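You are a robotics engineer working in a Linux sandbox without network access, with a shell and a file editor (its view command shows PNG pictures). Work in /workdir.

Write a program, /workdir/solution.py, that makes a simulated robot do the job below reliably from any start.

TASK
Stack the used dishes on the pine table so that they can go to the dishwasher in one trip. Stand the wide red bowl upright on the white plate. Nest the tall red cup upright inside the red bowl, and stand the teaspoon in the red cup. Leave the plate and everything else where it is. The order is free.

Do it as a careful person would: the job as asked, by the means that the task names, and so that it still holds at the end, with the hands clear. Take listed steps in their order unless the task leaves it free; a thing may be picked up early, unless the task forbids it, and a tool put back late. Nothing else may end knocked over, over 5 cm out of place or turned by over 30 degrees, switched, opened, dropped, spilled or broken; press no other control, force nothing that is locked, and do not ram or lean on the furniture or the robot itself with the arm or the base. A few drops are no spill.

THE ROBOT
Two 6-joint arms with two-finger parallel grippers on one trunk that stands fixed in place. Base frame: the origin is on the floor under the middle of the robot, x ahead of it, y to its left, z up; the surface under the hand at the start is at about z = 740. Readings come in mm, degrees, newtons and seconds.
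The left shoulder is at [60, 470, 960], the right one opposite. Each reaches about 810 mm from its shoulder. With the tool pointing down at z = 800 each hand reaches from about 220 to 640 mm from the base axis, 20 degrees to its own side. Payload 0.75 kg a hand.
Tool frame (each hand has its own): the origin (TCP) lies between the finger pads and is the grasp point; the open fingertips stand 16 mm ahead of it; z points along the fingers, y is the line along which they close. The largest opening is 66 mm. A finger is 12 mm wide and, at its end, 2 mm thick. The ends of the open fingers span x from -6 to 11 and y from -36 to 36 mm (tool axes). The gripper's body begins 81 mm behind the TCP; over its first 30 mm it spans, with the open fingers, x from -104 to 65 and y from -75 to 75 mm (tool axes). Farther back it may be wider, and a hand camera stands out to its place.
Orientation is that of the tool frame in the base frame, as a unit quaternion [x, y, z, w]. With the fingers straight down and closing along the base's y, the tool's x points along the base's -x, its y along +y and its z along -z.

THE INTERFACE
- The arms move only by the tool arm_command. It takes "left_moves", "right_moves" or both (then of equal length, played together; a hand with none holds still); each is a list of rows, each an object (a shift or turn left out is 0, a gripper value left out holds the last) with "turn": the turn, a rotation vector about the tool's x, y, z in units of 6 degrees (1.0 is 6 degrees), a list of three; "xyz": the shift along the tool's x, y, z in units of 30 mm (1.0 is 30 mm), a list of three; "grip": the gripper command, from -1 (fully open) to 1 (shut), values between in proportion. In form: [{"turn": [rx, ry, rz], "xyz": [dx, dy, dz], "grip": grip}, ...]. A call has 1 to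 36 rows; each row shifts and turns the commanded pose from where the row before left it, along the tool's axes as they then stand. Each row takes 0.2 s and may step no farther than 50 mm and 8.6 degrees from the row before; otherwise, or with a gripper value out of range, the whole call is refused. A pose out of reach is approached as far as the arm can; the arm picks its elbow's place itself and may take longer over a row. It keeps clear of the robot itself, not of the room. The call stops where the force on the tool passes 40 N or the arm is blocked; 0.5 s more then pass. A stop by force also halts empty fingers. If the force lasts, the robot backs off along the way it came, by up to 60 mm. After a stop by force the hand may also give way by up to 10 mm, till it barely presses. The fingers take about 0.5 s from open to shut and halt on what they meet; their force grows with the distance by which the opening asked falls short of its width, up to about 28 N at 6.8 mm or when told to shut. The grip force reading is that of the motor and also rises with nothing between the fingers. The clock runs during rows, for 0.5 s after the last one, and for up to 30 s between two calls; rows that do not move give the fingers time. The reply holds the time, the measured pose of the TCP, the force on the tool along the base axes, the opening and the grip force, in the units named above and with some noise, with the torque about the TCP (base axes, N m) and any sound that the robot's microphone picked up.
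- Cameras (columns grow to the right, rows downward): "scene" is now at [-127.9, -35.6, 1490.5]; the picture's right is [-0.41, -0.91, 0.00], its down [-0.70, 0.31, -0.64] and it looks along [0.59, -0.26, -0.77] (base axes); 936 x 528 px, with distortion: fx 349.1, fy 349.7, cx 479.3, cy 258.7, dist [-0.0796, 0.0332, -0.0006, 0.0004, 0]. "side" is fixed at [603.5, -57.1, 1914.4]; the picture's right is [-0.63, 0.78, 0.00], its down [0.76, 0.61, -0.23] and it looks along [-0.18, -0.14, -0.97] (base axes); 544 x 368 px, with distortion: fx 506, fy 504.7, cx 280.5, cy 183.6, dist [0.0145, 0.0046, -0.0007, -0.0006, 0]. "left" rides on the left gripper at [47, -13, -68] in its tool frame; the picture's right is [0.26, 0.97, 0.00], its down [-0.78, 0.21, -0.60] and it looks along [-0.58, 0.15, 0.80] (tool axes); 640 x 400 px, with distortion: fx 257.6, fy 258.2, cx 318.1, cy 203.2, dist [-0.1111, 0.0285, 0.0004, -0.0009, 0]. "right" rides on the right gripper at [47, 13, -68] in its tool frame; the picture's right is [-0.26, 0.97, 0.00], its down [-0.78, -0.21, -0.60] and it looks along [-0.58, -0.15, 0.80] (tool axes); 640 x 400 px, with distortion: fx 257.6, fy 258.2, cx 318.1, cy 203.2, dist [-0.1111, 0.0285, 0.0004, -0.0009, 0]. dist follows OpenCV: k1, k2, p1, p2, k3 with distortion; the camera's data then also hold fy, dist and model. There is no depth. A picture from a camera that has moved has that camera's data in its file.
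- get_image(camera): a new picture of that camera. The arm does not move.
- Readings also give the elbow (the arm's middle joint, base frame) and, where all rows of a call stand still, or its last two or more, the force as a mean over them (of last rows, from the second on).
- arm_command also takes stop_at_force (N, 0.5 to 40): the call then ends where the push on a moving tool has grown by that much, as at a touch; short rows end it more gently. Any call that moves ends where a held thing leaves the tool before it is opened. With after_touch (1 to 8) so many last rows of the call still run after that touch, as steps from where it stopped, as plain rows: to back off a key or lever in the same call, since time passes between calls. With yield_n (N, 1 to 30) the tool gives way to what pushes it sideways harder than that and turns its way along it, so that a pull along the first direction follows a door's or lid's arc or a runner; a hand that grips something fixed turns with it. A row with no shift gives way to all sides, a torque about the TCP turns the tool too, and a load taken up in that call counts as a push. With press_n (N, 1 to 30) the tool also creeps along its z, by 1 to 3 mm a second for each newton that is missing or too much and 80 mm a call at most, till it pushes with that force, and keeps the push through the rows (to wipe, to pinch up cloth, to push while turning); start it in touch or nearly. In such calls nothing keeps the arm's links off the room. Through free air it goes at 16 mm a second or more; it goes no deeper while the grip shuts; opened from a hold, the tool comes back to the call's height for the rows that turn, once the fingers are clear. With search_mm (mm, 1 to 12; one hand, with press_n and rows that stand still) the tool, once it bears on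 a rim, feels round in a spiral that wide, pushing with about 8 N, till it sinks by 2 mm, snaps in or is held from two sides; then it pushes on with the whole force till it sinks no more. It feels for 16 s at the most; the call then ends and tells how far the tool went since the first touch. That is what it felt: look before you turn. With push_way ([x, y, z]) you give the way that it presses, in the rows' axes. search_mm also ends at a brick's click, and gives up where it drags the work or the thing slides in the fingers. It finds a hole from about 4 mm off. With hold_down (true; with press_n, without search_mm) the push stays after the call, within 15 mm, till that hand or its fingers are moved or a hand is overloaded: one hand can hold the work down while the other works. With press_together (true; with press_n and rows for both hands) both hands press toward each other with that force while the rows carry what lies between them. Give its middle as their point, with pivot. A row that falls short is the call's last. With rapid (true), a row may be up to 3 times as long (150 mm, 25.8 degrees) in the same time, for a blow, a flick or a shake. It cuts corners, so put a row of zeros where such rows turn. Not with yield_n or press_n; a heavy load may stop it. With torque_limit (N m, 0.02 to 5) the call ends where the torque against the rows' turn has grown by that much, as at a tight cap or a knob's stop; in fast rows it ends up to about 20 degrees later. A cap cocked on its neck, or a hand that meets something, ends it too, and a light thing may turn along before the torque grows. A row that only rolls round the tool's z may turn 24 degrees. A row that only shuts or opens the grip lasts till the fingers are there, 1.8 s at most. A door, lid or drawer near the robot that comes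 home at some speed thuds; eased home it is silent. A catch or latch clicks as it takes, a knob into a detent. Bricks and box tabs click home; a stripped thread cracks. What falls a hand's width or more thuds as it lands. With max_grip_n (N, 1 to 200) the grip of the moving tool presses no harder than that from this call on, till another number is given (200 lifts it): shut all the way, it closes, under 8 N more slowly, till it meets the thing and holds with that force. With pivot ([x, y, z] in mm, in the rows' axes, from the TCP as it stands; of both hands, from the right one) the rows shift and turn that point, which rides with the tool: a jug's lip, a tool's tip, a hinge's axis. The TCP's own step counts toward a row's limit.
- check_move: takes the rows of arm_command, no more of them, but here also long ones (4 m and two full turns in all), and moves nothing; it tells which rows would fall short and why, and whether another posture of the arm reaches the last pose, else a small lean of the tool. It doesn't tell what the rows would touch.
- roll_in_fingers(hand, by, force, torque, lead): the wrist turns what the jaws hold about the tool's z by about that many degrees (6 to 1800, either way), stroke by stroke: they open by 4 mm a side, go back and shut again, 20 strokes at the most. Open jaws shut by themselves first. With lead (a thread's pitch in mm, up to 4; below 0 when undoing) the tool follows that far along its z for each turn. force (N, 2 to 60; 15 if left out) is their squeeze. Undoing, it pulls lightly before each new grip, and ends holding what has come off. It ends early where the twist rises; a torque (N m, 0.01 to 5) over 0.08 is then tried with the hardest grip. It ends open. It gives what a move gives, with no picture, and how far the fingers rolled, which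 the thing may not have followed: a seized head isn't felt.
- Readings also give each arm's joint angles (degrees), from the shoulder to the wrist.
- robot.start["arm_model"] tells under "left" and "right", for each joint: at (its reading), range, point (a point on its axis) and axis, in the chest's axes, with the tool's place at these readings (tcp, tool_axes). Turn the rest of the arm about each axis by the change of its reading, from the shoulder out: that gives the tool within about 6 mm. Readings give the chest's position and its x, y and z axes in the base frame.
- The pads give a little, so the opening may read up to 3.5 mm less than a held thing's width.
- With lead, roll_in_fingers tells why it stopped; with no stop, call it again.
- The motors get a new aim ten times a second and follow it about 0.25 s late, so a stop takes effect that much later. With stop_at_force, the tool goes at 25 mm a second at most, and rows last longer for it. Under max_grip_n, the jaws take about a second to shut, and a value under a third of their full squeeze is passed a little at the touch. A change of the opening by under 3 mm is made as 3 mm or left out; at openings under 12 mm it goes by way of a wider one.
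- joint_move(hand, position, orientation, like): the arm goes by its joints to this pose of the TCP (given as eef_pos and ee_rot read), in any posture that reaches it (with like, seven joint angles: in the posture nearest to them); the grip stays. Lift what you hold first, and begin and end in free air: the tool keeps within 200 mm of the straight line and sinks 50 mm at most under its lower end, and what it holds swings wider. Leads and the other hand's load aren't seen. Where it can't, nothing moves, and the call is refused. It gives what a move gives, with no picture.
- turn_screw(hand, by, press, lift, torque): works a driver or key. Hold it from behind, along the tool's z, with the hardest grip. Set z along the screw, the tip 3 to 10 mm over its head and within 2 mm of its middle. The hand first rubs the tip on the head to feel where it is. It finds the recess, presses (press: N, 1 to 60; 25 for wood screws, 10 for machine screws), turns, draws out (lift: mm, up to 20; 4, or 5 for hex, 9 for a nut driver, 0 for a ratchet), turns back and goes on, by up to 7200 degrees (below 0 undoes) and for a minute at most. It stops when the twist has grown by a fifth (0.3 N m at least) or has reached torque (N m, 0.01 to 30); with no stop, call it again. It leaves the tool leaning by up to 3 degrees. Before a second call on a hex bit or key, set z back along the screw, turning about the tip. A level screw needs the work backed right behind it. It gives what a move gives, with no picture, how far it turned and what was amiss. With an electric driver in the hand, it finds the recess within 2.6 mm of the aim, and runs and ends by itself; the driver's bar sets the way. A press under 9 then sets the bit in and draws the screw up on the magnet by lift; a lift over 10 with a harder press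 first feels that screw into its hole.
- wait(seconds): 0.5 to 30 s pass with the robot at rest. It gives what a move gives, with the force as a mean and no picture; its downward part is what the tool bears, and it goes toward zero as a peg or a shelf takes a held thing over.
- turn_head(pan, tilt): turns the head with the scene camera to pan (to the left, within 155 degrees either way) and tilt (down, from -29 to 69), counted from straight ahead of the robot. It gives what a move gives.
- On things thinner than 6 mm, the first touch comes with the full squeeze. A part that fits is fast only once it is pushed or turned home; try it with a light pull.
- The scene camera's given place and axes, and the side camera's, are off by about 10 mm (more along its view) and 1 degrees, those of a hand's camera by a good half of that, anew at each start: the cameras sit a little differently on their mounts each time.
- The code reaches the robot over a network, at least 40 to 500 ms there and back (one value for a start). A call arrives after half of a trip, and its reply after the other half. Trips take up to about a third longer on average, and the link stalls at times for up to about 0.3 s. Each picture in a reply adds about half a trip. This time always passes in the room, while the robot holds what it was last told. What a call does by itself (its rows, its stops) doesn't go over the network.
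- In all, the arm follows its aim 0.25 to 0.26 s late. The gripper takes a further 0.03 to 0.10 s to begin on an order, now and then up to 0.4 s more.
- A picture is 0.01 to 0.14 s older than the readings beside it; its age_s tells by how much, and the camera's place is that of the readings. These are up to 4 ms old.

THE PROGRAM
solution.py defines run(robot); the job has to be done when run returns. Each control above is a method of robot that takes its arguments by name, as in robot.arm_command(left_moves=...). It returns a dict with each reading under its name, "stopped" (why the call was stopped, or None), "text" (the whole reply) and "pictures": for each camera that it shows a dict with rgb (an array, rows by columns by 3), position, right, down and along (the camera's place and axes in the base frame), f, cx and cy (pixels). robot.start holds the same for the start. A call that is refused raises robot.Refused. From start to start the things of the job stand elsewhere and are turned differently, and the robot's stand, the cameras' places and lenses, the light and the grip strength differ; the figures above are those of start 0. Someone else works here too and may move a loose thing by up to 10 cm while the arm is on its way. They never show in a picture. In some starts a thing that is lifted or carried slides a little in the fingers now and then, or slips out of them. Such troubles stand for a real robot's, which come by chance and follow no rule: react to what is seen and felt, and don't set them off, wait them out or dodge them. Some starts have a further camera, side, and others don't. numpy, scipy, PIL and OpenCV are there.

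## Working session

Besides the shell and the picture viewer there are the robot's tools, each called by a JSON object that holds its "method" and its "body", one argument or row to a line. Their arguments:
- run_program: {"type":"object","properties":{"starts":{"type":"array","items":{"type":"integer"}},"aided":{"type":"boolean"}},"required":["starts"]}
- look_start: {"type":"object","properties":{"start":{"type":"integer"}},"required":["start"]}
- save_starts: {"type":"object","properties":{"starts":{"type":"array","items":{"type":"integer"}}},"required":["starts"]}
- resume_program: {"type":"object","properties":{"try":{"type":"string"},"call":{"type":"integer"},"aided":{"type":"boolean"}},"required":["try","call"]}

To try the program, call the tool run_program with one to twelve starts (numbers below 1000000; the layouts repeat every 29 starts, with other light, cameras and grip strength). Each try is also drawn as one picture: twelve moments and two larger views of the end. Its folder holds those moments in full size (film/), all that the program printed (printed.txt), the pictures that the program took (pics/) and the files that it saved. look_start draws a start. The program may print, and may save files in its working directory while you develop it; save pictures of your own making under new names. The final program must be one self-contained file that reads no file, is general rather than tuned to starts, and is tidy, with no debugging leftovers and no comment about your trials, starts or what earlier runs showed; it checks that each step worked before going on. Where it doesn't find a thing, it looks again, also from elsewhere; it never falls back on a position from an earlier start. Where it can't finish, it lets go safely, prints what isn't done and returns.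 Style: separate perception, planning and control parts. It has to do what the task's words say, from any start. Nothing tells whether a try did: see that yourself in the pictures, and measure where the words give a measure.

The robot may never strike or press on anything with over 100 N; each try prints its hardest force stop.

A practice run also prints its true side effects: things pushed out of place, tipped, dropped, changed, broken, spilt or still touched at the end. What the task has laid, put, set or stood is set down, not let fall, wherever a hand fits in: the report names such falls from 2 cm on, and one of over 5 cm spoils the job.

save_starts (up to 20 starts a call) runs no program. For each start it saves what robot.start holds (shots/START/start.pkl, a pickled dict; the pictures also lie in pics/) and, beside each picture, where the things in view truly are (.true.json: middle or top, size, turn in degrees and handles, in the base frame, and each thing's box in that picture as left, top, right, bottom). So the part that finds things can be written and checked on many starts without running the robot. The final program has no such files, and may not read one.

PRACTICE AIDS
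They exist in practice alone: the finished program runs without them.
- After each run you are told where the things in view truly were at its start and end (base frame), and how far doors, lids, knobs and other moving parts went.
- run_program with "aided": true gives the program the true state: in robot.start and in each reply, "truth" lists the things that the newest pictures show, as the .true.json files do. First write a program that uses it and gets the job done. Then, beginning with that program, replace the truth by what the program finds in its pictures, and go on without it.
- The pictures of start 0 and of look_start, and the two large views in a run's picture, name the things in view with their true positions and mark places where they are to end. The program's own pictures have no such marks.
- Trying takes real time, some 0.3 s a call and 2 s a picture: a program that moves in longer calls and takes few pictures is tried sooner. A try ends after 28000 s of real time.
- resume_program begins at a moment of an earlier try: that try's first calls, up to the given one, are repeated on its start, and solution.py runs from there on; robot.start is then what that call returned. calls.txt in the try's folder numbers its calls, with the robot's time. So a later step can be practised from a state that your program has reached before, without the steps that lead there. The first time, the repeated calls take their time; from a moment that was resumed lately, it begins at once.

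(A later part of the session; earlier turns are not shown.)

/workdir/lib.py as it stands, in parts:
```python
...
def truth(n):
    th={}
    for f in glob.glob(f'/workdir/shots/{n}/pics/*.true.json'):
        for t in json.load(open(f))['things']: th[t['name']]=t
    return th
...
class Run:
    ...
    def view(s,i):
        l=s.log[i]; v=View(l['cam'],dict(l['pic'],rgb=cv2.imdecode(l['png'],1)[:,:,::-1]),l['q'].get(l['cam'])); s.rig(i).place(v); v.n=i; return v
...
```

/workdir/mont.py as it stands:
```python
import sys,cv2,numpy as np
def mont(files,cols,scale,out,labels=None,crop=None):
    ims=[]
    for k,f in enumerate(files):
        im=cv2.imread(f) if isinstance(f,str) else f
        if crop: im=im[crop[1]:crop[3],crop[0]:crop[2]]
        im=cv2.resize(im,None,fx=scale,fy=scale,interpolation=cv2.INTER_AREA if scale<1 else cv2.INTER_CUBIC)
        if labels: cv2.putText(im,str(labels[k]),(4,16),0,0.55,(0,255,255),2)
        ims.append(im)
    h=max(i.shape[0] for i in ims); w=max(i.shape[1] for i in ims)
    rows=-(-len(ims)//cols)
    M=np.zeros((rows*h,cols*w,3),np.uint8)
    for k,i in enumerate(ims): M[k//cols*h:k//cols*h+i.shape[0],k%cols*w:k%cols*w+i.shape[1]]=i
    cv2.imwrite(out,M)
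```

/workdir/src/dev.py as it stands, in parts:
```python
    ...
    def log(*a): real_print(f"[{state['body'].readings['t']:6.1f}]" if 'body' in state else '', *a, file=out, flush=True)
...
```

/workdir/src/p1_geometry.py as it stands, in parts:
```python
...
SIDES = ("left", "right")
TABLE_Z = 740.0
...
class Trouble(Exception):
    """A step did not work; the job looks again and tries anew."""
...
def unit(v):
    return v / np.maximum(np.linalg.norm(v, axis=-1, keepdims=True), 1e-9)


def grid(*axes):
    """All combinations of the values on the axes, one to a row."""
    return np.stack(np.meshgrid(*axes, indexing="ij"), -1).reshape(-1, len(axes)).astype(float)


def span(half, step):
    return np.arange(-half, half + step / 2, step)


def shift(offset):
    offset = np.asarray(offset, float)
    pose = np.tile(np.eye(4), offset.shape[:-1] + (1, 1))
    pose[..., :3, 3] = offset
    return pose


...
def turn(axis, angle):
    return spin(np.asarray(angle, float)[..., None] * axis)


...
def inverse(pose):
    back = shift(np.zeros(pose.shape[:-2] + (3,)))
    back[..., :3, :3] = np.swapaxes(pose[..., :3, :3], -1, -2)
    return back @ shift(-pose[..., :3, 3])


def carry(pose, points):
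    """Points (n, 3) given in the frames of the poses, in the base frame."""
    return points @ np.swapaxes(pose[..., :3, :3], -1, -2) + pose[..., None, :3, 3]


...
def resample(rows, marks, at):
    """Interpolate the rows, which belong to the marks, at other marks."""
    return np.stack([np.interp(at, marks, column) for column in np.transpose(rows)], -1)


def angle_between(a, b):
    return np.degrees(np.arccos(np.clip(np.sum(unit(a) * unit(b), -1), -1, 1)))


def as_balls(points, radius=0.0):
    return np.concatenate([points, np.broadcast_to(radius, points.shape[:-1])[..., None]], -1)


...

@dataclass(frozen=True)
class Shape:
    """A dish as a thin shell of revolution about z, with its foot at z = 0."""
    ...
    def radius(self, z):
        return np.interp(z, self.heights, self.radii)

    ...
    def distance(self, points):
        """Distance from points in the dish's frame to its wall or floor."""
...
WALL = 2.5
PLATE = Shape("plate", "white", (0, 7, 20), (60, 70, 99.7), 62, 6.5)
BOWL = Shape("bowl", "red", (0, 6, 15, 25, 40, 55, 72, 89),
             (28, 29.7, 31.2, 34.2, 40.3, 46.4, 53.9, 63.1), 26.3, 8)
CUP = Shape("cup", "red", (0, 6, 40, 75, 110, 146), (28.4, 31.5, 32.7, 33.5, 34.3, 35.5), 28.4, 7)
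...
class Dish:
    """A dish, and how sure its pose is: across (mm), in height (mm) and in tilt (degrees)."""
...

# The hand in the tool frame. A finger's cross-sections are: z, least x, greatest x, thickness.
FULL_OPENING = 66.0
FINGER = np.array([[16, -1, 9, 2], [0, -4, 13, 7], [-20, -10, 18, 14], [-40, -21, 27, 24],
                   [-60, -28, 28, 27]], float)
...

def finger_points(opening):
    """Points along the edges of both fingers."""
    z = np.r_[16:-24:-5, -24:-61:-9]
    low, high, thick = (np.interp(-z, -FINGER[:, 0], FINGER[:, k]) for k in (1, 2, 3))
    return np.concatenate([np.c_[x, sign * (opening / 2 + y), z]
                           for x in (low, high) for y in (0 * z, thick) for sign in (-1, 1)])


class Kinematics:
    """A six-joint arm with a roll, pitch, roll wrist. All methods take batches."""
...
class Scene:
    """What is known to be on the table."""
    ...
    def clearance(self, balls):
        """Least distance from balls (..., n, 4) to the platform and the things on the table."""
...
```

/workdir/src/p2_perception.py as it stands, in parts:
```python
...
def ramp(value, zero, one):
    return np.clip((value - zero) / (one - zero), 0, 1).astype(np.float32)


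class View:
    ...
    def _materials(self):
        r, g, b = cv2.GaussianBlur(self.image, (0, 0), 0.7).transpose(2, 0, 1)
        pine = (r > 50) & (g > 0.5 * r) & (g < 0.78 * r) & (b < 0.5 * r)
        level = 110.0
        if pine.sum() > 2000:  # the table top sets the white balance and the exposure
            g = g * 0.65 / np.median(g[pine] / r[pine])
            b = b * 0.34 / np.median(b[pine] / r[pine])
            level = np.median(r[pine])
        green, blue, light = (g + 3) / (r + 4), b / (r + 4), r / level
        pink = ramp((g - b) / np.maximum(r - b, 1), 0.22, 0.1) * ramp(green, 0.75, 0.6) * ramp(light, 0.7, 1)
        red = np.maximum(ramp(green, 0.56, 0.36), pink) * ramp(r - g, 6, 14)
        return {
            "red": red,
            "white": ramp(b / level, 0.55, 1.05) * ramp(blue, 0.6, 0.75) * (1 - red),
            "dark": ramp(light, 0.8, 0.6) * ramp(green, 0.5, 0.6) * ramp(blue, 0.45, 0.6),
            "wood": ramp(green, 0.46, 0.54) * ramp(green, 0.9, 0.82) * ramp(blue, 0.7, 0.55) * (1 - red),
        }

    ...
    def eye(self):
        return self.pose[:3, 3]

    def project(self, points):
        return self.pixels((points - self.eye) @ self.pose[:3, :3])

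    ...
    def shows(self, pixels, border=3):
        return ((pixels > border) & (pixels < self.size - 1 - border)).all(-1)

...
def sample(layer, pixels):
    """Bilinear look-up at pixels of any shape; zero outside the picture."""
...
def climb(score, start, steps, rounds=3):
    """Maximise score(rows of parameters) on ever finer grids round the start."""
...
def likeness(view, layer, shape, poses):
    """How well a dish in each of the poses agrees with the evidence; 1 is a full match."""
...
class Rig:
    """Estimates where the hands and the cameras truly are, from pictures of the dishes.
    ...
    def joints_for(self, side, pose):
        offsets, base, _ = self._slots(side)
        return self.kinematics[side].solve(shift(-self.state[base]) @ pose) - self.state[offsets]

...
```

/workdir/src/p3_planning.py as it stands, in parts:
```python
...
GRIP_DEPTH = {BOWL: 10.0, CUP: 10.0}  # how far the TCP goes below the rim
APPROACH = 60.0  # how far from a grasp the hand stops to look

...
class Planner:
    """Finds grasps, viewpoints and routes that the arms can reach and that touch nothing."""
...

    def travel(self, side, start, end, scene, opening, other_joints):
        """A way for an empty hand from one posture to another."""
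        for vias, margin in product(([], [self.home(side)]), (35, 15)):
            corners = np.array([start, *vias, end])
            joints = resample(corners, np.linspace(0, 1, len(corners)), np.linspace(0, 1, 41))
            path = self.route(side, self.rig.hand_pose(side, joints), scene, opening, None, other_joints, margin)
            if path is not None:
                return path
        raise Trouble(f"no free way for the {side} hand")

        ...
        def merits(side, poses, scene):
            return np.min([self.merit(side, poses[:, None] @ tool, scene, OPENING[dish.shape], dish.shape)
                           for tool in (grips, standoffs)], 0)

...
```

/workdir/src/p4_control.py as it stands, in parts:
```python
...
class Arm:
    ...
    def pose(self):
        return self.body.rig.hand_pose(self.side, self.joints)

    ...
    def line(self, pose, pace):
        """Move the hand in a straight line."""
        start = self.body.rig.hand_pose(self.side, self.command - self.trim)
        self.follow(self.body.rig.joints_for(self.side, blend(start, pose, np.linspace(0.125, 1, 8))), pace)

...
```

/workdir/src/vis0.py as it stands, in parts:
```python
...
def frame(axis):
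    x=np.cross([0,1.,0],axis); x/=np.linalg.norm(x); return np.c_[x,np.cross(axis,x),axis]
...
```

```bash
cd /workdir; grep -E 'pace|fit' runs/010_start5/out.txt | tail -16 | cut -c1-230; cat > t7.py <<'EOF'
from lib import *
r=Run(10); S=shift([484,187,740])@turn(Z,12); ims=[]
for i in range(len(r.log)-7,len(r.log)):
    v=r.view(i); v.pose=r.log[i].get('pose',v.pose); e=carry(inverse(S),v.eye[None])[0]; print(i,e)
    side=abs(e[1])>1.2*e[2]
    u,w=np.meshgrid(np.arange(-90,90,.2),np.arange(25,-25,-.2))
    P=np.stack([u,0*u,w+5] if side else [u,w,0*u+5],-1)
    im=sample(v.image,v.project(carry(S,P.reshape(-1,3))).reshape(u.shape+(2,)))[:,:,::-1].astype(np.uint8).copy()
    for x in range(-80,81,10): cv2.line(im,((x+90)*5,0),((x+90)*5,12),(0,255,0))
    for y in range(-20,21,10): cv2.line(im,(0,(25-y+(5 if side else 0))*5),(15,(25-y+(5 if side else 0))*5),(0,255,0) if y else (0,0,255))
    ims.append(im)
mont(ims,2,1,'v/a.png')
EOF
python3 t7.py
```

```text
[  36.9]       r pace36 at [ 354.2 -401.3 1087.2] off [-1.9 -0.3 -9.5] 1.6deg F [0.9, 0.6, -7.9] w 65.9
[  36.9]    fit ['s8', 'l9', 'r10'] L  | plate [ 323.1 -144.4  740.4] t0.1 163/183 err[6.1 0.6 0.4] T0 | bowl [537.  -80.  739.9] t0.1 387/397 err[ 5.9 -0.  -0.6] T0 | cup [ 487.1 -330.3  739.7] t0.2 282/285 err[ 6.2 -0.1 -0.3] T0
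[  48.4]       l pace20 at [490.  172.5 870.3] off [-2.5 -0.1  2. ] 0.8deg F [-14.1, 10.4, 1.2] w 65.9
[  48.4]    fit ['l11'] -  | plate [211.7 321.2 740. ] t0.0 2/19 err[-105.3  466.2   -0. ] T0
[  58.5]       l pace20 at [486.6 287.3 813.8] off [ 0.9 -4.6  3.4] 0.6deg F [1.2, 0.0, 3.6] w 65.9
[  58.5]    fit ['l12'] -  | plate [ 321.3 -124.   740.4] t0.1 31/42 err[ 4.3 21.   0.4] T0 | bowl [533.8 -76.9 739.7] t0.1 54/61 err[ 2.8  3.  -0.8] T0 | cup [ 486.9 -457.2  740.1] t0.0 64/98 err[   5.8 -127.2    0.1] T0
[  71.2]       l pace20 at [474.9 140.2 829.9] off [-1.1 -0.6  2.3] 0.9deg F [-14.9, 18.9, 1.6] w 65.9
[  71.2]    fit ['l13'] -  | plate [800. 460. 740.] t0.0 0/24 err[483. 605.   0.] T0
[  89.0]       l pace20 at [509.4 208.6 815.8] off [ -5.6  -1.4 -16.1] 1.9deg F [14.1, -6.8, -5.1] w 65.9
[ 103.7]       l pace20 at [422.1 189.8 811.2] off [-1.9  0.6 -7.2] 1.0deg F [9.5, -7.7, -7.3] w 65.9
[ 103.7]    fit ['l15'] -  | plate [563.1 340.4 740. ] t0.0 8/45 err[246.1 485.4   0. ] T0
[ 111.7]       l pace20 at [480.5 231.2 829.1] off [-3.4 -2.7  1.5] 0.6deg F [-14.4, 3.4, 2.2] w 65.9
[ 111.7]    fit ['l16'] L  | bowl [536.1 -84.1 739.6] t0.1 97/97 err[ 5.  -4.1 -0.9] T0 | cup [ 485.7 -336.3  740.2] t0.1 72/73 err[ 4.6 -6.4  0.2] T0
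[ 123.2]       l pace20 at [489.9 149.9 836.1] off [-1.4 -1.8  3.1] 1.2deg F [-10.2, 10.6, 0.8] w 65.9
[ 123.2]    fit ['l17'] -  | plate [200.2 277.9 740. ] t0.0 1/16 err[-116.8  422.9   -0. ] T0
[ 129.5]       l pace36 at [ 353.9  402.6 1092.3] off [ 2.1  2.3 -2.4] 1.6deg F [10.8, 0.9, 5.2] w 65.9
11 [ -0.9 -68.8 197.8]
12 [ -2.  173.   98.6]
13 [ -20.3 -119.5  130.6]
14 [102.9  24.8 118.6]
15 [-140.2    6.4   99.8]
16 [ -4.4 117.4 129.1]
17 [  -1.9 -109.2  142.2]
```

View /workdir/v/a.png

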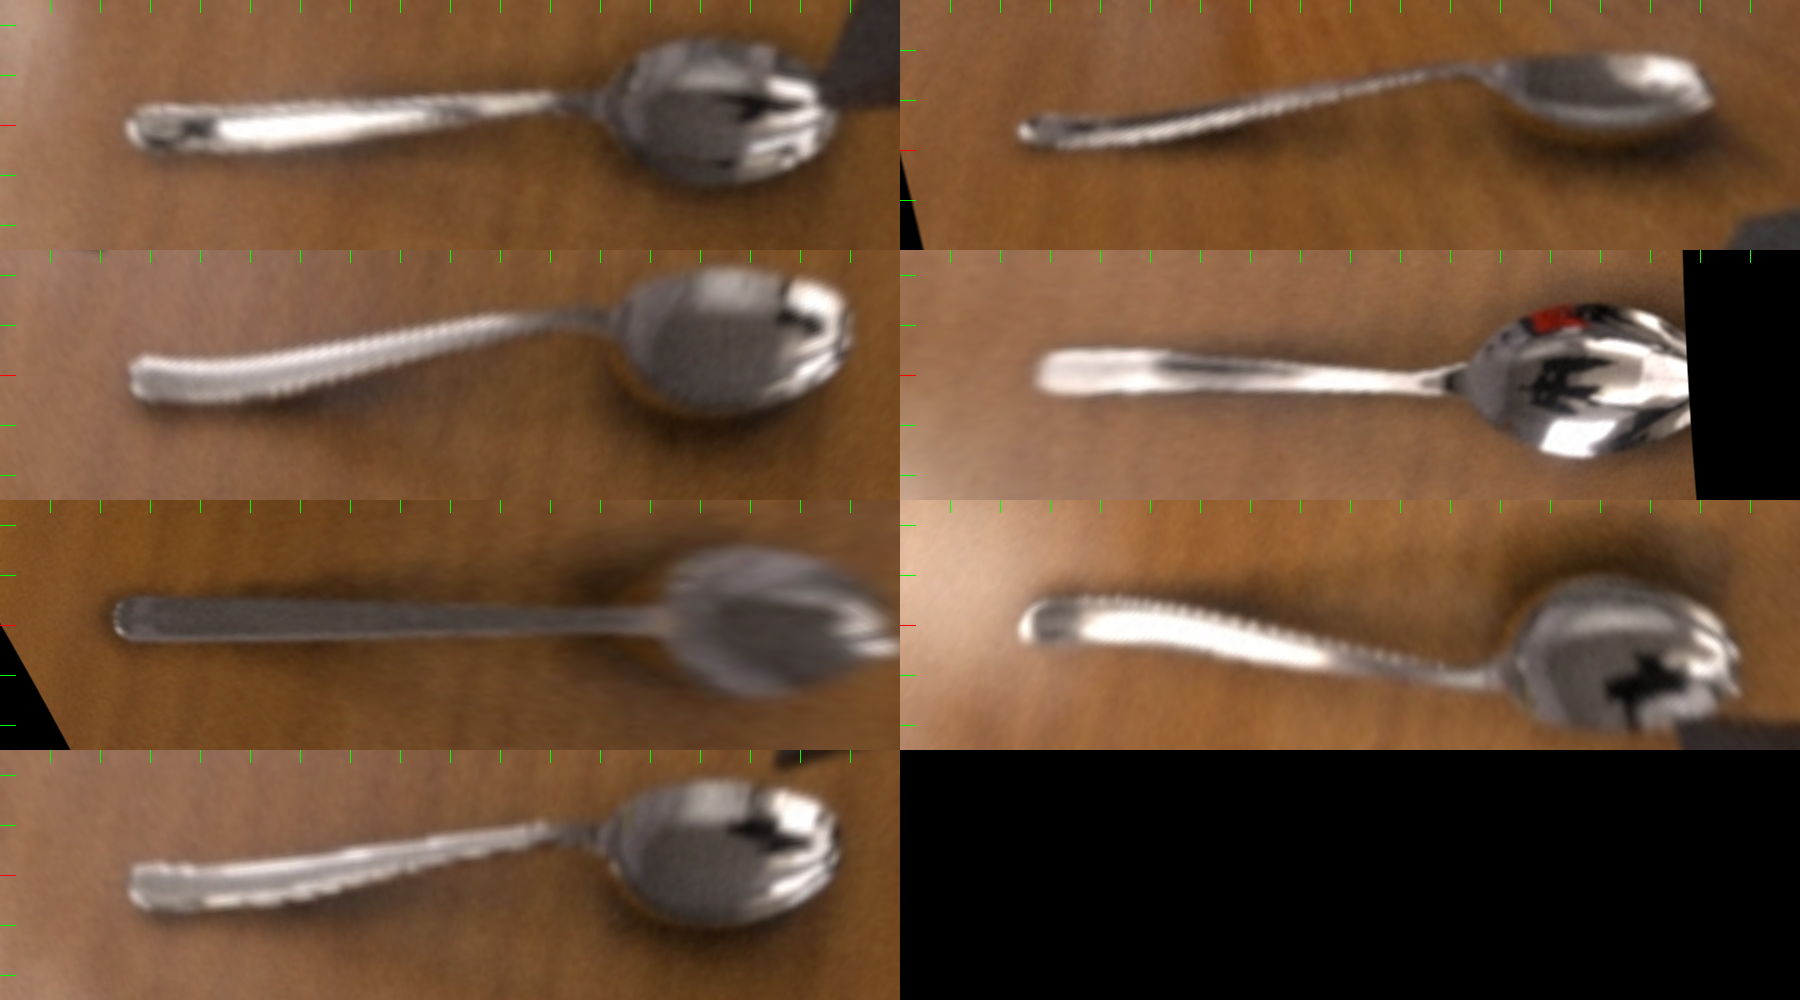

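```bash
cd /workdir; python3 - <<'EOF'
p=open('src/p1_geometry.py').read()
p=p.replace('''# The hand in the tool frame.''','''# The spoon's frame has its origin under the handle's end, x toward its bowl and z up.
# Its cross-sections are: x, half its width, z.
SPOON = np.array([[0, 3.5, 2.5], [10, 4.7, 2], [22, 4.8, 2.3], [50, 3.9, 7.2], [86, 2.4, 13], [96, 4, 11.5],
                  [103, 10, 10.5], [111, 13.6, 10], [119, 14.5, 10], [127, 12.8, 10], [135, 8, 10], [140, 2, 10]])
SPOON_TIP = SPOON[-1] * [1, 0, 1]
SPOON_MIDDLE = np.array([70.0, 0, 0])


def spoon_points():
    """Points along both edges of the spoon."""
    return np.r_[SPOON, SPOON * [1, -1, 1]]


# The hand in the tool frame.''')
open('src/p1_geometry.py','w').write(p)

p=open('src/p2_perception.py').read()
p=p.replace('''        return {
            "red": red,''','''        return {
            "red": red,
            "tone": np.dstack([np.log(light + 0.1), 2.5 * np.minimum(blue, 1), ramp(blue, 0.4, 0.7) * (1 - red)]).astype(np.float32),''')
p+='''# ---- The spoon: a thin grey thing that differs from what lies to both sides of it ---

def spoon_likeness(view, poses, margin):
    """How well a spoon in each of the poses agrees with a view; margin (mm) is the slack allowed."""
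    x = np.r_[2:96:6, 99:140:5]
    half, z = resample(SPOON[:, 1:], SPOON[:, 0], x).T
    seen = inverse(view.pose) @ poses
    centres = carry(seen, np.c_[x, 0 * x, z])
    pixels = view.pixels(centres)
    along = unit(pixels[..., -1:, :] - pixels[..., :1, :])
    across = along[..., ::-1] * [1, -1]
    scale = view.focus[0] / np.maximum(centres[..., 2:], 1)
    width = np.abs(np.sum((view.pixels(carry(seen, np.c_[x, half, z])) - pixels) * across, -1, keepdims=True))
    width = np.maximum(width, 0.3 * half[:, None] * scale)
    slack = margin * scale + 1.5
    outer = [sample(view.maps["tone"], pixels + sign * (width + slack) * across) for sign in (-1, 1)]
    inner = [sample(view.maps["tone"], pixels + sign * 0.6 * width * across) for sign in (-1, 1)]

    def differs(a, b):
        return a[..., 2] * np.tanh(np.linalg.norm(a[..., :2] - b[..., :2], axis=-1))

    score = sum(np.minimum(differs(a, outer[0]), differs(a, outer[1])) for a in inner) / 2
    ends = sum(differs(inner[0][..., k, :], sample(view.maps["tone"], pixels[..., k, :]
                                                   + sign * (slack + 2 * scale)[..., k, :] * along[..., 0, :]))
               for k, sign in ((0, -1), (-1, 1)))
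    return (np.sum(score * view.shows(pixels, 6), -1) + 1.5 * ends) / (len(x) + 3)


def lying_spoon(rows):
    """Poses of a spoon on the table, from the place of its middle and its heading."""
    rows = np.asarray(rows, float)
    return shift(rows * [1, 1, 0] + TABLE_Z * Z) @ turn(Z, rows[..., 2]) @ shift(-SPOON_MIDDLE)


def refine_spoon(views, pose, reach=8.0):
    """The best pose of a spoon that lies on the table near the given one, and its likeness."""
    start = np.r_[carry(pose, SPOON_MIDDLE[None])[0, :2], np.degrees(np.arctan2(pose[1, 0], pose[0, 0]))]
    for margin, step, rounds in ((3.0, reach / 2, 2), (1.0, 1.0, 2)):
        start, score = climb(lambda rows: sum(spoon_likeness(view, lying_spoon(rows), margin) for view in views),
                             start, [step] * 3, rounds)
    return lying_spoon(start), score


def find_spoon(views):
    """The pose of the spoon on the table and its likeness, trying every grey spot as its bowl."""
    cells = grid(np.arange(170, 900, 4), span(650, 4), [TABLE_Z + 10]).reshape(183, -1, 3)
    spots = []
    for view in views:
        pixels = view.project(cells)
        grey, wood = sample(view.maps["tone"], pixels)[..., 2], sample(view.maps["wood"], pixels)
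        spot = cv2.GaussianBlur(grey, (0, 0), 2) - cv2.GaussianBlur(grey, (0, 0), 6)
        spot *= (spot == cv2.dilate(spot, np.ones((9, 9)))) & (cv2.blur(wood, (25, 25)) > 0.3)
        spots += list(cells.reshape(-1, 3)[np.argsort(-spot, axis=None)[:10]])
    headings = turn(Z, np.arange(0, 360, 3.0)) @ shift([-118, 0, -10])
    best = None, 0.0
    for view in views:
        poses = (shift(np.array(spots))[:, None] @ headings).reshape(-1, 4, 4)
        scores = spoon_likeness(view, poses, 5.0)
        best = max(best, refine_spoon(views, poses[np.argmax(scores)]), key=lambda found: found[1])
    return best


'''
open('src/p2_perception.py','w').write(p)

p=open('src/p3_planning.py').read()
p=p.replace('''@dataclass
class Transfer:''','''def spoon_grips():
    """Tool poses, in the spoon's frame, that pinch the handle with the fingertips on the table."""
    flip, lean = grid([0, 180], np.arange(0, 46, 7.5)).T
    corner = np.c_[np.where(flip == 0, FINGER[0, 2], FINGER[0, 1]), 0 * flip, 0 * flip + FINGER[0, 0]]
    return shift(SPOON_HOLD * X) @ turn(Y, 180 - lean) @ turn(Z, flip) @ shift(-corner), lean


def spoon_in_cup(grip):
    """The pose, in the cup's frame, at which a held spoon is best let go, and how far it then falls."""
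    offset, slant, fall = grid(span(16, 4), span(16, 4), np.arange(2, 41, 2)).T
    poses = shift(np.c_[offset, 0 * fall, CUP.floor_height + fall]) @ turn(Y, 90 + slant) @ shift(-SPOON_TIP)
    spoon = carry(poses, spoon_points())
    wall = CUP.radius(spoon[..., 2]) - WALL - np.hypot(spoon[..., 0], spoon[..., 1])
    hand = CUP.distance(carry(poses @ grip, finger_points(SPOON_RELEASE)))
    room = np.minimum(wall.min(-1) - 2, hand.min(-1))
    best = np.argmax(np.minimum(room, 5) * 10 + 0.3 * room - fall)
    return poses[best], fall[best]


@dataclass
class Transfer:''')
p=p.replace('''APPROACH = 60.0''','''SPOON_HOLD = 14.0  # how far from the handle's end the fingertips touch the table
SPOON_OPENING, SPOON_RELEASE = 34.0, 16.0
APPROACH = 60.0''')
p=p.replace('''    def travel(self, side, start, end, scene, opening, other_joints):
        """A way for an empty hand from one posture to another."""''','''    def travel(self, side, start, end, scene, opening, other_joints=None, load=None):
        """A way from one posture to another, for an empty hand or for one that holds the spoon."""''')
p=p.replace("scene, opening, None, other_joints, margin)\n            if path is not None:\n                return path\n        raise Trouble(f\"no free way for the {side} hand\")","scene, opening, load, other_joints, margin)\n            if path is not None:\n                return path\n        return None")
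p+='''    # ---- The spoon -------------------------------------------------------------------

    def spoon_picks(self, side, spoons, scene):
        """The merit of each of the spoon's grips, at each of its poses."""
        grips, _ = spoon_grips()
        poses = spoons[..., None, :, :] @ grips
        return np.minimum(*(self.merit(side, shift(height * Z) @ poses, scene, SPOON_OPENING) for height in (0, 40)))

    def spoon_drops(self, side, grip, scene):
        """Poses at which the spoon may be let go in the cup, and their merits."""
        inside, fall = spoon_in_cup(grip)
        goals = scene.dishes[CUP].pose @ turn(Z, np.arange(0, 360, 10.0)) @ inside
        merit = np.min([self.merit(side, shift(height * Z) @ goals @ grip, scene, SPOON_RELEASE, CUP)
                        for height in (0, 80, SPOON_HOVER)], 0)
        return goals, np.where(merit > 0, merit + 2.0 * (22 - fall), -99)

    def spoon_transfer(self, scene):
        """The best way for one hand to take the spoon from the table into the cup."""
        options = []
        for side in SIDES:
            for grip, pick in zip(spoon_grips()[0], self.spoon_picks(side, scene.spoon, scene)):
                if pick > 0:
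                    goals, drops = self.spoon_drops(side, grip, scene)
                    start = self.rig.joints_for(side, scene.spoon @ grip)
                    ends = self.rig.joints_for(side, shift(SPOON_HOVER * Z) @ goals @ grip)
                    scores = np.nan_to_num(pick + drops - 0.02 * np.abs(ends - start).sum(1), nan=-99)
                    options += [(scores[k], side, grip, goals[k], start, ends[k])
                                for k in np.argsort(-scores)[:3] if drops[k] > 0]
        for score, side, grip, goal, start, end in sorted(options, key=lambda option: -option[0])[:12]:
            sweep = self.travel(side, start, end, scene, SPOON_RELEASE, load=carry(inverse(grip), spoon_points()))
            if sweep is not None:
                sweep = np.r_[sweep, [self.rig.joints_for(side, goal @ grip)]]
                return Transfer(side, grip, shift(APPROACH * Z) @ grip, goal, sweep, score)
        return None


'''
p=p.replace("SPOON_OPENING, SPOON_RELEASE = 34.0, 16.0\n","SPOON_OPENING, SPOON_RELEASE = 34.0, 16.0\nSPOON_HOVER = 160.0  # how far above its place in the cup the spoon is checked\n")
open('src/p3_planning.py','w').write(p)
EOF
cat > t8.py <<'EOF'
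from lib import *
for g,l in zip(*spoon_grips()): P,f=spoon_in_cup(g); print(l,f,carry(P,np.array([SPOON_TIP,[14,0,0]])).ravel(),round(angle_between((P@g)[:3,2],-Z)))
for st in range(29):
    s=start(st); tr=truth(st)
    rig=Rig({k:Kinematics(s['arm_model'][k],np.array(s['chest position'])) for k in SIDES}); P=Planner(rig)
    c=np.array([*tr['side plate']['centre'][:2],740.]); t=tr['teaspoon']
    sc=Scene({PLATE:Dish(PLATE,shift(c)),BOWL:Dish(BOWL,shift(c+6.5*Z)),CUP:Dish(CUP,shift(c+25.5*Z))},lying_spoon([*t['centre'][:2],t['yaw']])); t0=time.time()
    p=P.spoon_transfer(sc); out=f"{st:2d} {t['centre'][:2]} {t['yaw']:5.0f} -> {c[:2]} "
    out+=f'{p.side[0]} m{p.merit:4.1f} lean{angle_between(-p.grip[:3,2],Z):3.0f} flip{int(p.grip[1,1]<0)} fall{carry(p.goal,SPOON_TIP[None])[0,2]-772.5:3.0f} q{p.sweep[0].astype(int)}{p.sweep[-1].astype(int)}' if p else 'NONE '+str([P.spoon_picks(k,sc.spoon,sc).astype(int).tolist() for k in SIDES])
    print(out,f'{time.time()-t0:.1f}s')
EOF
python3 t8.py
```

```text
0.0 2.0 [-12.   0.   9. -22.   0. 135.] 90
7.5 2.0 [  0.    0.    9.  -27.4   0.  132.4] 74
15.0 26.0 [ 16.    0.   33.  -20.    0.  154.2] 63
22.5 20.0 [ 12.    0.   27.  -24.    0.  148.2] 55
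30.0 14.0 [ 12.    0.   21.  -24.    0.  142.2] 48
37.5 6.0 [ 12.    0.   13.  -24.    0.  134.2] 40
45.0 2.0 [ 12.    0.    9.  -24.    0.  130.2] 33
0.0 2.0 [-12.   0.   9. -22.   0. 135.] 90
7.5 2.0 [  8.    0.    9.  -28.    0.  130.2] 70
15.0 24.0 [ 12.    0.   31.  -24.    0.  152.2] 63
22.5 18.0 [ 12.    0.   25.  -24.    0.  146.2] 55
30.0 12.0 [ 12.    0.   19.  -24.    0.  140.2] 48
37.5 6.0 [ 12.    0.   13.  -24.    0.  134.2] 40
45.0 2.0 [ 12.    0.    9.  -24.    0.  130.2] 33
 0 [269.0, -46.0]  -169 -> [ 333. -312.] r m54.6 lean  8 flip0 fall  2 q[  57   49   72    6   63 -136][ 57  31 110 -50  98 -29] 0.2s
 1 [297.0, 295.0]    36 -> [328.  75.] NONE [[-6, -15, -24, -28, -33, -35, -35, -6, -16, -30, -40, -40, -40, -40], [-99, -99, -99, -99, -99, -99, -99, -99, -99, -99, -99, -99, -99, -99]] 0.0s
 2 [277.0, 72.0]    88 -> [ 320. -115.] NONE [[-7, -7, -8, -10, -6, -99, -99, -10, -19, -28, -34, -10, -99, -99], [-7, -7, -8, -10, -26, -40, -38, -10, -19, -28, -34, -38, -41, -41]] 0.0s
 3 [319.0, 227.0]   -10 -> [287.   4.] l m43.8 lean  0 flip0 fall  2 q[ 47  21 128   0  29  37][ 50  37 118 137  71  16] 0.0s
 4 [325.0, 164.0]   133 -> [ 331. -159.] l m60.6 lean  8 flip1 fall  2 q[48 43 83  0 60  1][  56   52   62   88   40 -106] 0.1s
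 5 [484.0, 187.0]    12 -> [ 317. -145.] l m66.4 lean  8 flip0 fall  2 q[40 39 92 -8 44 58][ 56  50  72 102  42  59] 0.2s
 6 [276.0, 181.0]  -159 -> [ 288. -202.] l m65.4 lean  8 flip1 fall  2 q[ 41  30 110   9  42  54][  74   51   65 -115   15  121] 0.2s
 7 [320.0, 210.0]   -62 -> [ 330. -145.] l m58.8 lean  0 flip0 fall  2 q[ 42  22 126   0  30 -19][  72   51   82 -148   48  -21] 0.1s
 8 [349.0, 278.0]    18 -> [361. -16.] l m59.7 lean  0 flip0 fall  2 q[ 40  22 127   0  30  58][ 41  46  94 115  70  34] 0.1s
 9 [310.0, 73.0]  -143 -> [ 323. -171.] l m65.1 lean  8 flip0 fall  2 q[  48   40   89    9   50 -100][  73   49   72 -122   27  -47] 0.2s
10 [376.0, 142.0]    -9 -> [292. -60.] l m66.5 lean  8 flip0 fall  2 q[ 52  31 109  -9  34  50][ 56  34 104 128  43  32] 0.1s
11 [377.0, 226.0]  -179 -> [287.   3.] l m62.8 lean  8 flip1 fall  2 q[31 40 90  4 55 29][ 82  34  98 -86  64 129] 0.2s
12 [484.0, 59.0]   106 -> [ 324. -283.] NONE [[-99, -99, -99, -99, -99, -99, -99, -99, -99, -99, -99, -99, -99, -99], [-99, -99, -99, -99, -11, -7, -6, -99, -99, -99, -99, -9, -7, -7]] 0.0s
13 [588.0, 218.0]   -54 -> [473.   6.] l m56.4 lean  8 flip1 fall  2 q[ 21  47  75   5  50 143][ 61  43  81 -94  47 119] 0.2s
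14 [391.0, 343.0]   -81 -> [321.  52.] l m72.2 lean 45 flip0 fall  2 q[ -13   32  128   67   49 -154][  64   18  103  -32   35 -122] 0.2s
15 [477.0, 43.0]   148 -> [ 335. -316.] NONE [[-99, -99, -99, -99, -99, -99, -99, -99, -99, -99, -99, -99, -99, -99], [-99, -99, -99, -99, -99, -99, -99, -99, -99, -99, -99, -99, -99, -99]] 0.0s
16 [424.0, 257.0]   -79 -> [390.  18.] l m76.5 lean 38 flip0 fall  6 q[   6   30  124   73   37 -137][  62   28   88  -43   39 -108] 0.2s
17 [312.0, 53.0]  -135 -> [ 324. -196.] l m64.0 lean  8 flip0 fall  2 q[ 50  41  87   9  50 -91][  74   54   62 -112   25  -58] 0.2s
18 [363.0, 46.0]    42 -> [ 321. -305.] r m63.0 lean 45 flip0 fall  2 q[  68   41  104 -112   19  132][ 13   4 122  34  66  55] 0.3s
19 [305.0, 106.0]    33 -> [ 326. -108.] NONE [[0, -10, -19, -25, -33, -35, -35, -4, -16, -30, -40, -40, -40, -40], [-1, -10, -19, -25, -33, -35, -35, -4, -16, -30, -40, -40, -40, -40]] 0.0s
20 [294.0, 286.0]   110 -> [370.  48.] l m53.2 lean  0 flip0 fall  2 q[ 42  24 123   0  32 152][ 33  42 103 110  76  31] 0.1s
21 [372.0, 199.0]   109 -> [308. -82.] l m61.1 lean  8 flip1 fall  2 q[ 45  43  84  -3  59 -23][  51   43   81   90   53 -119] 0.2s
22 [337.0, 155.0]   123 -> [333. -64.] l m58.5 lean  8 flip1 fall  2 q[50 45 79 -1 62 -6][  47   43   81   88   56 -119] 0.1s
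23 [385.0, 245.0]  -103 -> [328.  15.] l m76.9 lean 38 flip0 fall  6 q[   7   33  115   53   48 -138][ 69  24  95 -47  42 -98] 0.2s
24 [349.0, 47.0]   -88 -> [ 330. -209.] l m65.3 lean  8 flip0 fall  2 q[ 50  37  95   6  41 -42][  74   57   55 -105   24  -65] 0.2s
25 [322.0, 79.0]    89 -> [ 312. -131.] l m56.0 lean  0 flip0 fall  2 q[ 59  46  76   0  56 148][ 52  57  68 110  64  48] 0.1s
26 [670.0, 214.0]    95 -> [429. -20.] NONE [[-99, -99, -99, -99, -99, -99, -99, -99, -99, -99, -99, -99, -99, -99], [-99, -99, -99, -99, -99, -99, -99, -99, -99, -99, -99, -99, -99, -99]] 0.0s
27 [353.0, 57.0]    59 -> [ 309. -184.] r m53.7 lean  8 flip0 fall  2 q[61 50 70  0 52  2][ 25  39  94  54 101  37] 0.2s
28 [272.0, 359.0]   -88 -> [312.  38.] NONE [[-11, 0, 0, 0, 0, -16, -4, -12, 0, -1, 0, -16, -17, -17], [-99, -99, -99, -99, -99, -99, -99, -99, -99, -99, -99, -99, -99, -99]] 0.0s
```

```bash
cd /workdir; python3 - <<'EOF'
p=open('src/p1_geometry.py').read()
p=p.replace('''def finger_points(opening):
    """Points along the edges of both fingers."""
    z = np.r_[16:-24:-5, -24:-61:-9]''','''def finger_points(opening, step=5.0):
    """Points along the edges of both fingers."""
    z = np.arange(16, -61, -step)''')
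open('src/p1_geometry.py','w').write(p)
p=open('src/p3_planning.py').read()
a=p.index('def spoon_grips():'); b=p.index('@dataclass\nclass Transfer')
p=p[:a]+'''def spoon_grips(hold, leans, rolls=(0,)):
    """Tool poses, in the spoon's frame, that pinch the handle with the fingertips on the table.

    The fingertips stand at hold from the handle's end; the tool leans along the handle and rolls round it.
    """
    flip, lean, roll = grid([0, 180], leans, rolls).T
    corner = np.c_[np.where((flip == 0) == (lean >= 0), FINGER[0, 2], FINGER[0, 1]), 0 * flip, 0 * flip + FINGER[0, 0]]
    return shift(hold * X) @ turn(X, roll) @ turn(Y, 180 - lean) @ turn(Z, flip) @ shift(-corner)


END_GRIPS = spoon_grips(14.0, (22.5, 30, 37.5, 45))  # from these the spoon can be lowered into the cup
MIDDLE_GRIPS = spoon_grips(55.0, span(45, 7.5), span(12, 6))  # these only move it on the table


def spoon_in_cup(grip):
    """The pose, in the cup's frame, at which a held spoon is best let go, and how far it then falls."""
    offset, slant, fall = grid(span(12, 4), np.arange(-16, 1, 4), np.arange(4, 41, 2)).T
    poses = shift(np.c_[offset, 0 * fall, CUP.floor_height + fall]) @ turn(Y, 90 + slant) @ shift(-SPOON_TIP)
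    spoon = carry(poses, spoon_points())
    wall = CUP.radius(spoon[..., 2]) - WALL - np.hypot(spoon[..., 0], spoon[..., 1])
    hand = CUP.distance(carry(poses @ grip, finger_points(SPOON_RELEASE, 1.5)))
    room = np.minimum(wall.min(-1) - 2, hand.min(-1))
    best = np.argmax(np.minimum(room, 4) * 20 + 0.3 * room - fall)
    return poses[best], fall[best]


'''+p[b:]
p=p.replace("SPOON_HOLD = 14.0  # how far from the handle's end the fingertips touch the table\n","")
a=p.index('    # ---- The spoon ---')
p=p[:a]+'''    # ---- The spoon -------------------------------------------------------------------

    def table_merit(self, side, poses, scene):
        """The merit of tool poses with the fingertips on the table, and of the way down to them."""
        return np.minimum(*(self.merit(side, shift(height * Z) @ poses, scene, SPOON_OPENING) for height in (0, 45)))

    def cup_merit(self, side, grip, scene):
        """Poses at which the spoon may be let go in the cup, and their merits."""
        inside, fall = spoon_in_cup(grip)
        goals = scene.dishes[CUP].pose @ turn(Z, np.arange(0, 360, 10.0)) @ inside
        merit = np.min([self.merit(side, shift(height * Z) @ goals @ grip, scene, SPOON_RELEASE, CUP)
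                        for height in (0, 80, SPOON_HOVER)], 0)
        return goals, np.where(merit > 0, np.minimum(merit, 15) - 0.7 * fall, -99)

    def _first_free(self, options, scene, hover):
        """The best of the options (merit, side, grip, goal) for which the spoon can be carried."""
        for merit, side, grip, goal in sorted(options, key=lambda option: -option[0])[:20]:
            start, above, end = self.rig.joints_for(side, np.array([scene.spoon, shift(hover * Z) @ goal, goal]) @ grip)
            sweep = self.travel(side, start, above, scene, SPOON_RELEASE, load=carry(inverse(grip), spoon_points()))
            if sweep is not None:
                return Transfer(side, grip, shift(45 * Z) @ grip, goal, np.r_[sweep, [end]], merit)
        return None

    def _swing(self, side, start, ends):
        joints = self.rig.joints_for(side, np.r_[[start], ends])
        return np.nan_to_num(np.abs(joints[1:] - joints[0]).sum(1))

    def spoon_transfer(self, scene):
        """The best way for one hand to take the spoon from the table into the cup."""
        options = []
        for side in SIDES:
            for grip, pick in zip(END_GRIPS, self.table_merit(side, scene.spoon @ END_GRIPS, scene)):
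                if pick > 2:
                    goals, merits = self.cup_merit(side, grip, scene)
                    scores = min(pick, 15) + merits - 0.02 * self._swing(side, scene.spoon @ grip, goals @ grip)
                    options += [(scores[k], side, grip, goals[k]) for k in np.argsort(-scores)[:3] if merits[k] > -99]
        return self._first_free(options, scene, SPOON_HOVER)

    def spoon_relocation(self, scene, spots):
        """A way to lay the spoon at one of the free spots so that it can then be taken into the cup."""
        goals = lying_spoon(np.concatenate([np.c_[spots[:, :2], np.full(len(spots), heading)]
                                            for heading in range(0, 360, 20)]))
        goals = goals[scene.clearance(as_balls(carry(goals, spoon_points()))) > 35]
        onward = np.full(len(goals), -99.0)
        for side, grip in product(SIDES, END_GRIPS):
            pick = self.table_merit(side, goals @ grip, scene)
            onward = np.maximum(onward, np.where(pick > 8, np.minimum(pick, 18) + self.cup_merit(side, grip, scene)[1].max(), -99))
        goals, onward = goals[onward > -50], onward[onward > -50]
        options = []
        for side in SIDES:
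            rolls = np.abs(90 - angle_between(MIDDLE_GRIPS[:, :3, 1], Z))
            picks = self.table_merit(side, scene.spoon @ MIDDLE_GRIPS, scene)
            picks = np.where(picks > 0, np.minimum(picks, 15) - 0.6 * rolls - 0.1 * angle_between(MIDDLE_GRIPS[:, :3, 2], -Z), -99)
            for g in [g for g in np.argsort(-picks)[:4] if picks[g] > -99]:
                grip = MIDDLE_GRIPS[g]
                merits = self.table_merit(side, goals @ grip, scene)
                scores = picks[g] + np.minimum(merits, 15) + onward - 0.02 * self._swing(side, scene.spoon @ grip, goals @ grip)
                options += [(scores[k], side, grip, goals[k]) for k in np.argsort(-scores)[:5] if merits[k] > 0]
        return self._first_free(options, scene, 45)


'''
open('src/p3_planning.py','w').write(p)
EOF
cat > t8.py <<'EOF'
from lib import *
for g in END_GRIPS: P,f=spoon_in_cup(g); print(f,carry(P,np.array([SPOON_TIP,[14,0,0]])).ravel(),round(angle_between((P@g)[:3,2],-Z)))
for st in range(29):
    s=start(st); tr=truth(st)
    rig=Rig({k:Kinematics(s['arm_model'][k],np.array(s['chest position'])) for k in SIDES}); P=Planner(rig)
    c=np.array([*tr['side plate']['centre'][:2],740.]); t=tr['teaspoon']
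    sc=Scene({PLATE:Dish(PLATE,shift(c)),BOWL:Dish(BOWL,shift(c+6.5*Z)),CUP:Dish(CUP,shift(c+25.5*Z))},lying_spoon([*t['centre'][:2],t['yaw']])); t0=time.time()
    p=P.spoon_transfer(sc); out=f"{st:2d} {t['centre'][:2]} {t['yaw']:5.0f} -> {c[:2]} "
    if p is None:
        r=P.spoon_relocation(sc,grid(np.arange(320,620,40),np.arange(-360,300,40),[740]))
        if r: sc.spoon=r.goal; p=P.spoon_transfer(sc); out+=f'RELOC {r.side[0]} m{r.merit:.0f} z{r.grip[:3,2].round(2).tolist()} to {carry(r.goal,SPOON_MIDDLE[None])[0,:2]} '
    out+=f'{p.side[0]} m{p.merit:4.1f} lean{angle_between(-p.grip[:3,2],Z):3.0f} flip{int(p.grip[1,1]<0)} fall{carry(p.goal,SPOON_TIP[None])[0,2]-772.5:3.0f} q{p.sweep[0].astype(int)}{p.sweep[-1].astype(int)}' if p else 'NONE '
    print(out,f'{time.time()-t0:.1f}s')
EOF
python3 t8.py
```

```text
18.0 [ 12.    0.   25.  -24.    0.  146.2] 55
12.0 [ 12.    0.   19.  -24.    0.  140.2] 48
6.0 [ 12.    0.   13.  -24.    0.  134.2] 40
4.0 [  4.    0.   11.  -23.4   0.  134.4] 37
18.0 [ 12.    0.   25.  -24.    0.  146.2] 55
12.0 [ 12.    0.   19.  -24.    0.  140.2] 48
6.0 [ 12.    0.   13.  -24.    0.  134.2] 40
4.0 [  4.    0.   11.  -23.4   0.  134.4] 37
 0 [269.0, -46.0]  -169 -> [ 333. -312.] r m 2.2 lean 23 flip0 fall 18 q[  53   58   55   14   83 -141][ 56  15 118 -47  82 -40] 0.1s
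 1 [297.0, 295.0]    36 -> [328.  75.] RELOC l m57 z[0.0, 0.0, -1.0] to [400. 280.] l m21.5 lean 38 flip0 fall  6 q[ 55  28 130 -75  37 144][ 48  13 113  50  26 106] 1.1s
 2 [277.0, 72.0]    88 -> [ 320. -115.] RELOC l m45 z[0.0, 0.21, -0.98] to [400. 200.] l m18.9 lean 30 flip1 fall 12 q[ 57  46  84 -28  67 -46][ 62  37  74  32  24 -42] 1.3s
 3 [319.0, 227.0]   -10 -> [287.   4.] RELOC l m58 z[0.0, 0.0, -1.0] to [400. 280.] l m21.8 lean 38 flip0 fall  6 q[ 55  28 130 -75  37 144][ 56  20 102  46  29 111] 1.1s
 4 [325.0, 164.0]   133 -> [ 331. -159.] l m-0.2 lean 23 flip1 fall 18 q[48 54 63  0 83  1][ 68  43  66 -25  16  29] 0.1s
 5 [484.0, 187.0]    12 -> [ 317. -145.] l m13.5 lean 23 flip0 fall 18 q[ 46  36 100 -34  35  85][ 60  42  70  58  28 107] 0.2s
 6 [276.0, 181.0]  -159 -> [ 288. -202.] RELOC l m52 z[0.0, 0.0, -1.0] to [320.  40.] r m20.0 lean 38 flip0 fall  6 q[  45   49   80   49   50 -107][ 67  17 107 -35  79 -47] 1.3s
 7 [320.0, 210.0]   -62 -> [ 330. -145.] RELOC l m49 z[0.0, 0.0, -1.0] to [400. 120.] r m17.9 lean 38 flip0 fall  6 q[ 66  52  73 -41  24  60][34 24 95 39 77 58] 1.3s
 8 [349.0, 278.0]    18 -> [361. -16.] l m 2.1 lean 23 flip0 fall 18 q[ 54  21 135 -54  26 122][47 28 95 77 34 78] 0.0s
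 9 [310.0, 73.0]  -143 -> [ 323. -171.] l m 2.7 lean 23 flip1 fall 18 q[41 43 86 26 57 62][ 67  45  63   8  15 -10] 0.2s
10 [376.0, 142.0]    -9 -> [292. -60.] l m18.2 lean 30 flip0 fall 12 q[ 61  29 121 -68  25 115][ 59  28  92  56  27 104] 0.1s
11 [377.0, 226.0]  -179 -> [287.   3.] l m12.4 lean 23 flip1 fall 18 q[27 49 74 11 75 24][  46   38   76   57   78 -112] 0.1s
12 [484.0, 59.0]   106 -> [ 324. -283.] RELOC l m54 z[-0.5, 0.0, -0.87] to [400.   0.] r m20.5 lean 38 flip0 fall  6 q[  38   46   88   55   40 -103][ 55  11 116 -37  75 -47] 1.1s
13 [588.0, 218.0]   -54 -> [473.   6.] l m20.8 lean 38 flip0 fall  6 q[  14   41   98   68   24 -100][  52   36   74  -26   33 -139] 0.2s
14 [391.0, 343.0]   -81 -> [321.  52.] l m20.2 lean 38 flip0 fall  6 q[  -9   28  129   63   42 -146][  66   16  108  -50   30 -104] 0.2s
15 [477.0, 43.0]   148 -> [ 335. -316.] RELOC l m51 z[-0.5, 0.0, -0.87] to [400.   0.] r m20.6 lean 38 flip0 fall  6 q[  38   46   88   55   40 -103][ 49  11 116 -35  77 -44] 1.1s
16 [424.0, 257.0]   -79 -> [390.  18.] l m21.3 lean 38 flip0 fall  6 q[   6   30  124   73   37 -137][  60   26   92  -39   30 -120] 0.2s
17 [312.0, 53.0]  -135 -> [ 324. -196.] RELOC r m52 z[-0.5, 0.0, -0.87] to [ 480. -280.] r m20.5 lean 38 flip0 fall  6 q[   1   43   94   45   58 -128][ 28  19 103  38  77  52] 1.3s
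18 [363.0, 46.0]    42 -> [ 321. -305.] r m12.9 lean 23 flip0 fall 18 q[ 64  43  87 -17  29  35][ 59  15 118 -46  84 -39] 0.1s
19 [305.0, 106.0]    33 -> [ 326. -108.] RELOC l m54 z[0.0, 0.0, -1.0] to [360. 160.] l m18.6 lean 30 flip0 fall 12 q[ 66  40  95 -34  58 128][ 58  38  73  45  32 116] 1.2s
20 [294.0, 286.0]   110 -> [370.  48.] l m 5.5 lean 30 flip0 fall 12 q[ 49  39  98 -10  70 165][38 33 82 53 66 74] 0.1s
21 [372.0, 199.0]   109 -> [308. -82.] l m 8.5 lean 23 flip1 fall 18 q[ 48  53  66  -8  81 -19][ 53  38  76  64  49 -94] 0.1s
22 [337.0, 155.0]   123 -> [333. -64.] l m 4.1 lean 23 flip1 fall 18 q[50 57 57 -2 86 -5][ 50  38  75  64  52 -95] 0.0s
23 [385.0, 245.0]  -103 -> [328.  15.] l m21.4 lean 38 flip0 fall  6 q[   7   33  115   53   48 -138][  65   20  102  -40   25 -122] 0.2s
24 [349.0, 47.0]   -88 -> [ 330. -209.] RELOC l m50 z[0.0, 0.0, -1.0] to [320.  80.] r m17.4 lean 30 flip0 fall 12 q[ 54  46  83  39  34 -75][ 64  21 103 -43  82 -48] 1.2s
25 [322.0, 79.0]    89 -> [ 312. -131.] RELOC r m52 z[0.38, 0.0, -0.92] to [ 600. -280.] r m20.6 lean 38 flip0 fall  6 q[   4   43   94   60   35 -104][ 65   7 122 -57  33 -89] 1.2s
26 [670.0, 214.0]    95 -> [429. -20.] NONE  0.8s
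27 [353.0, 57.0]    59 -> [ 309. -184.] r m13.3 lean 23 flip0 fall 18 q[61 42 88 -2 26  4][ 71  23 105 -50  83 -47] 0.1s
28 [272.0, 359.0]   -88 -> [312.  38.] RELOC l m48 z[-0.13, -0.21, -0.97] to [360. 280.] l m20.6 lean 38 flip0 fall  6 q[   2   30  124   55   46 -144][  68   18  106  -49   32 -103] 1.1s
```

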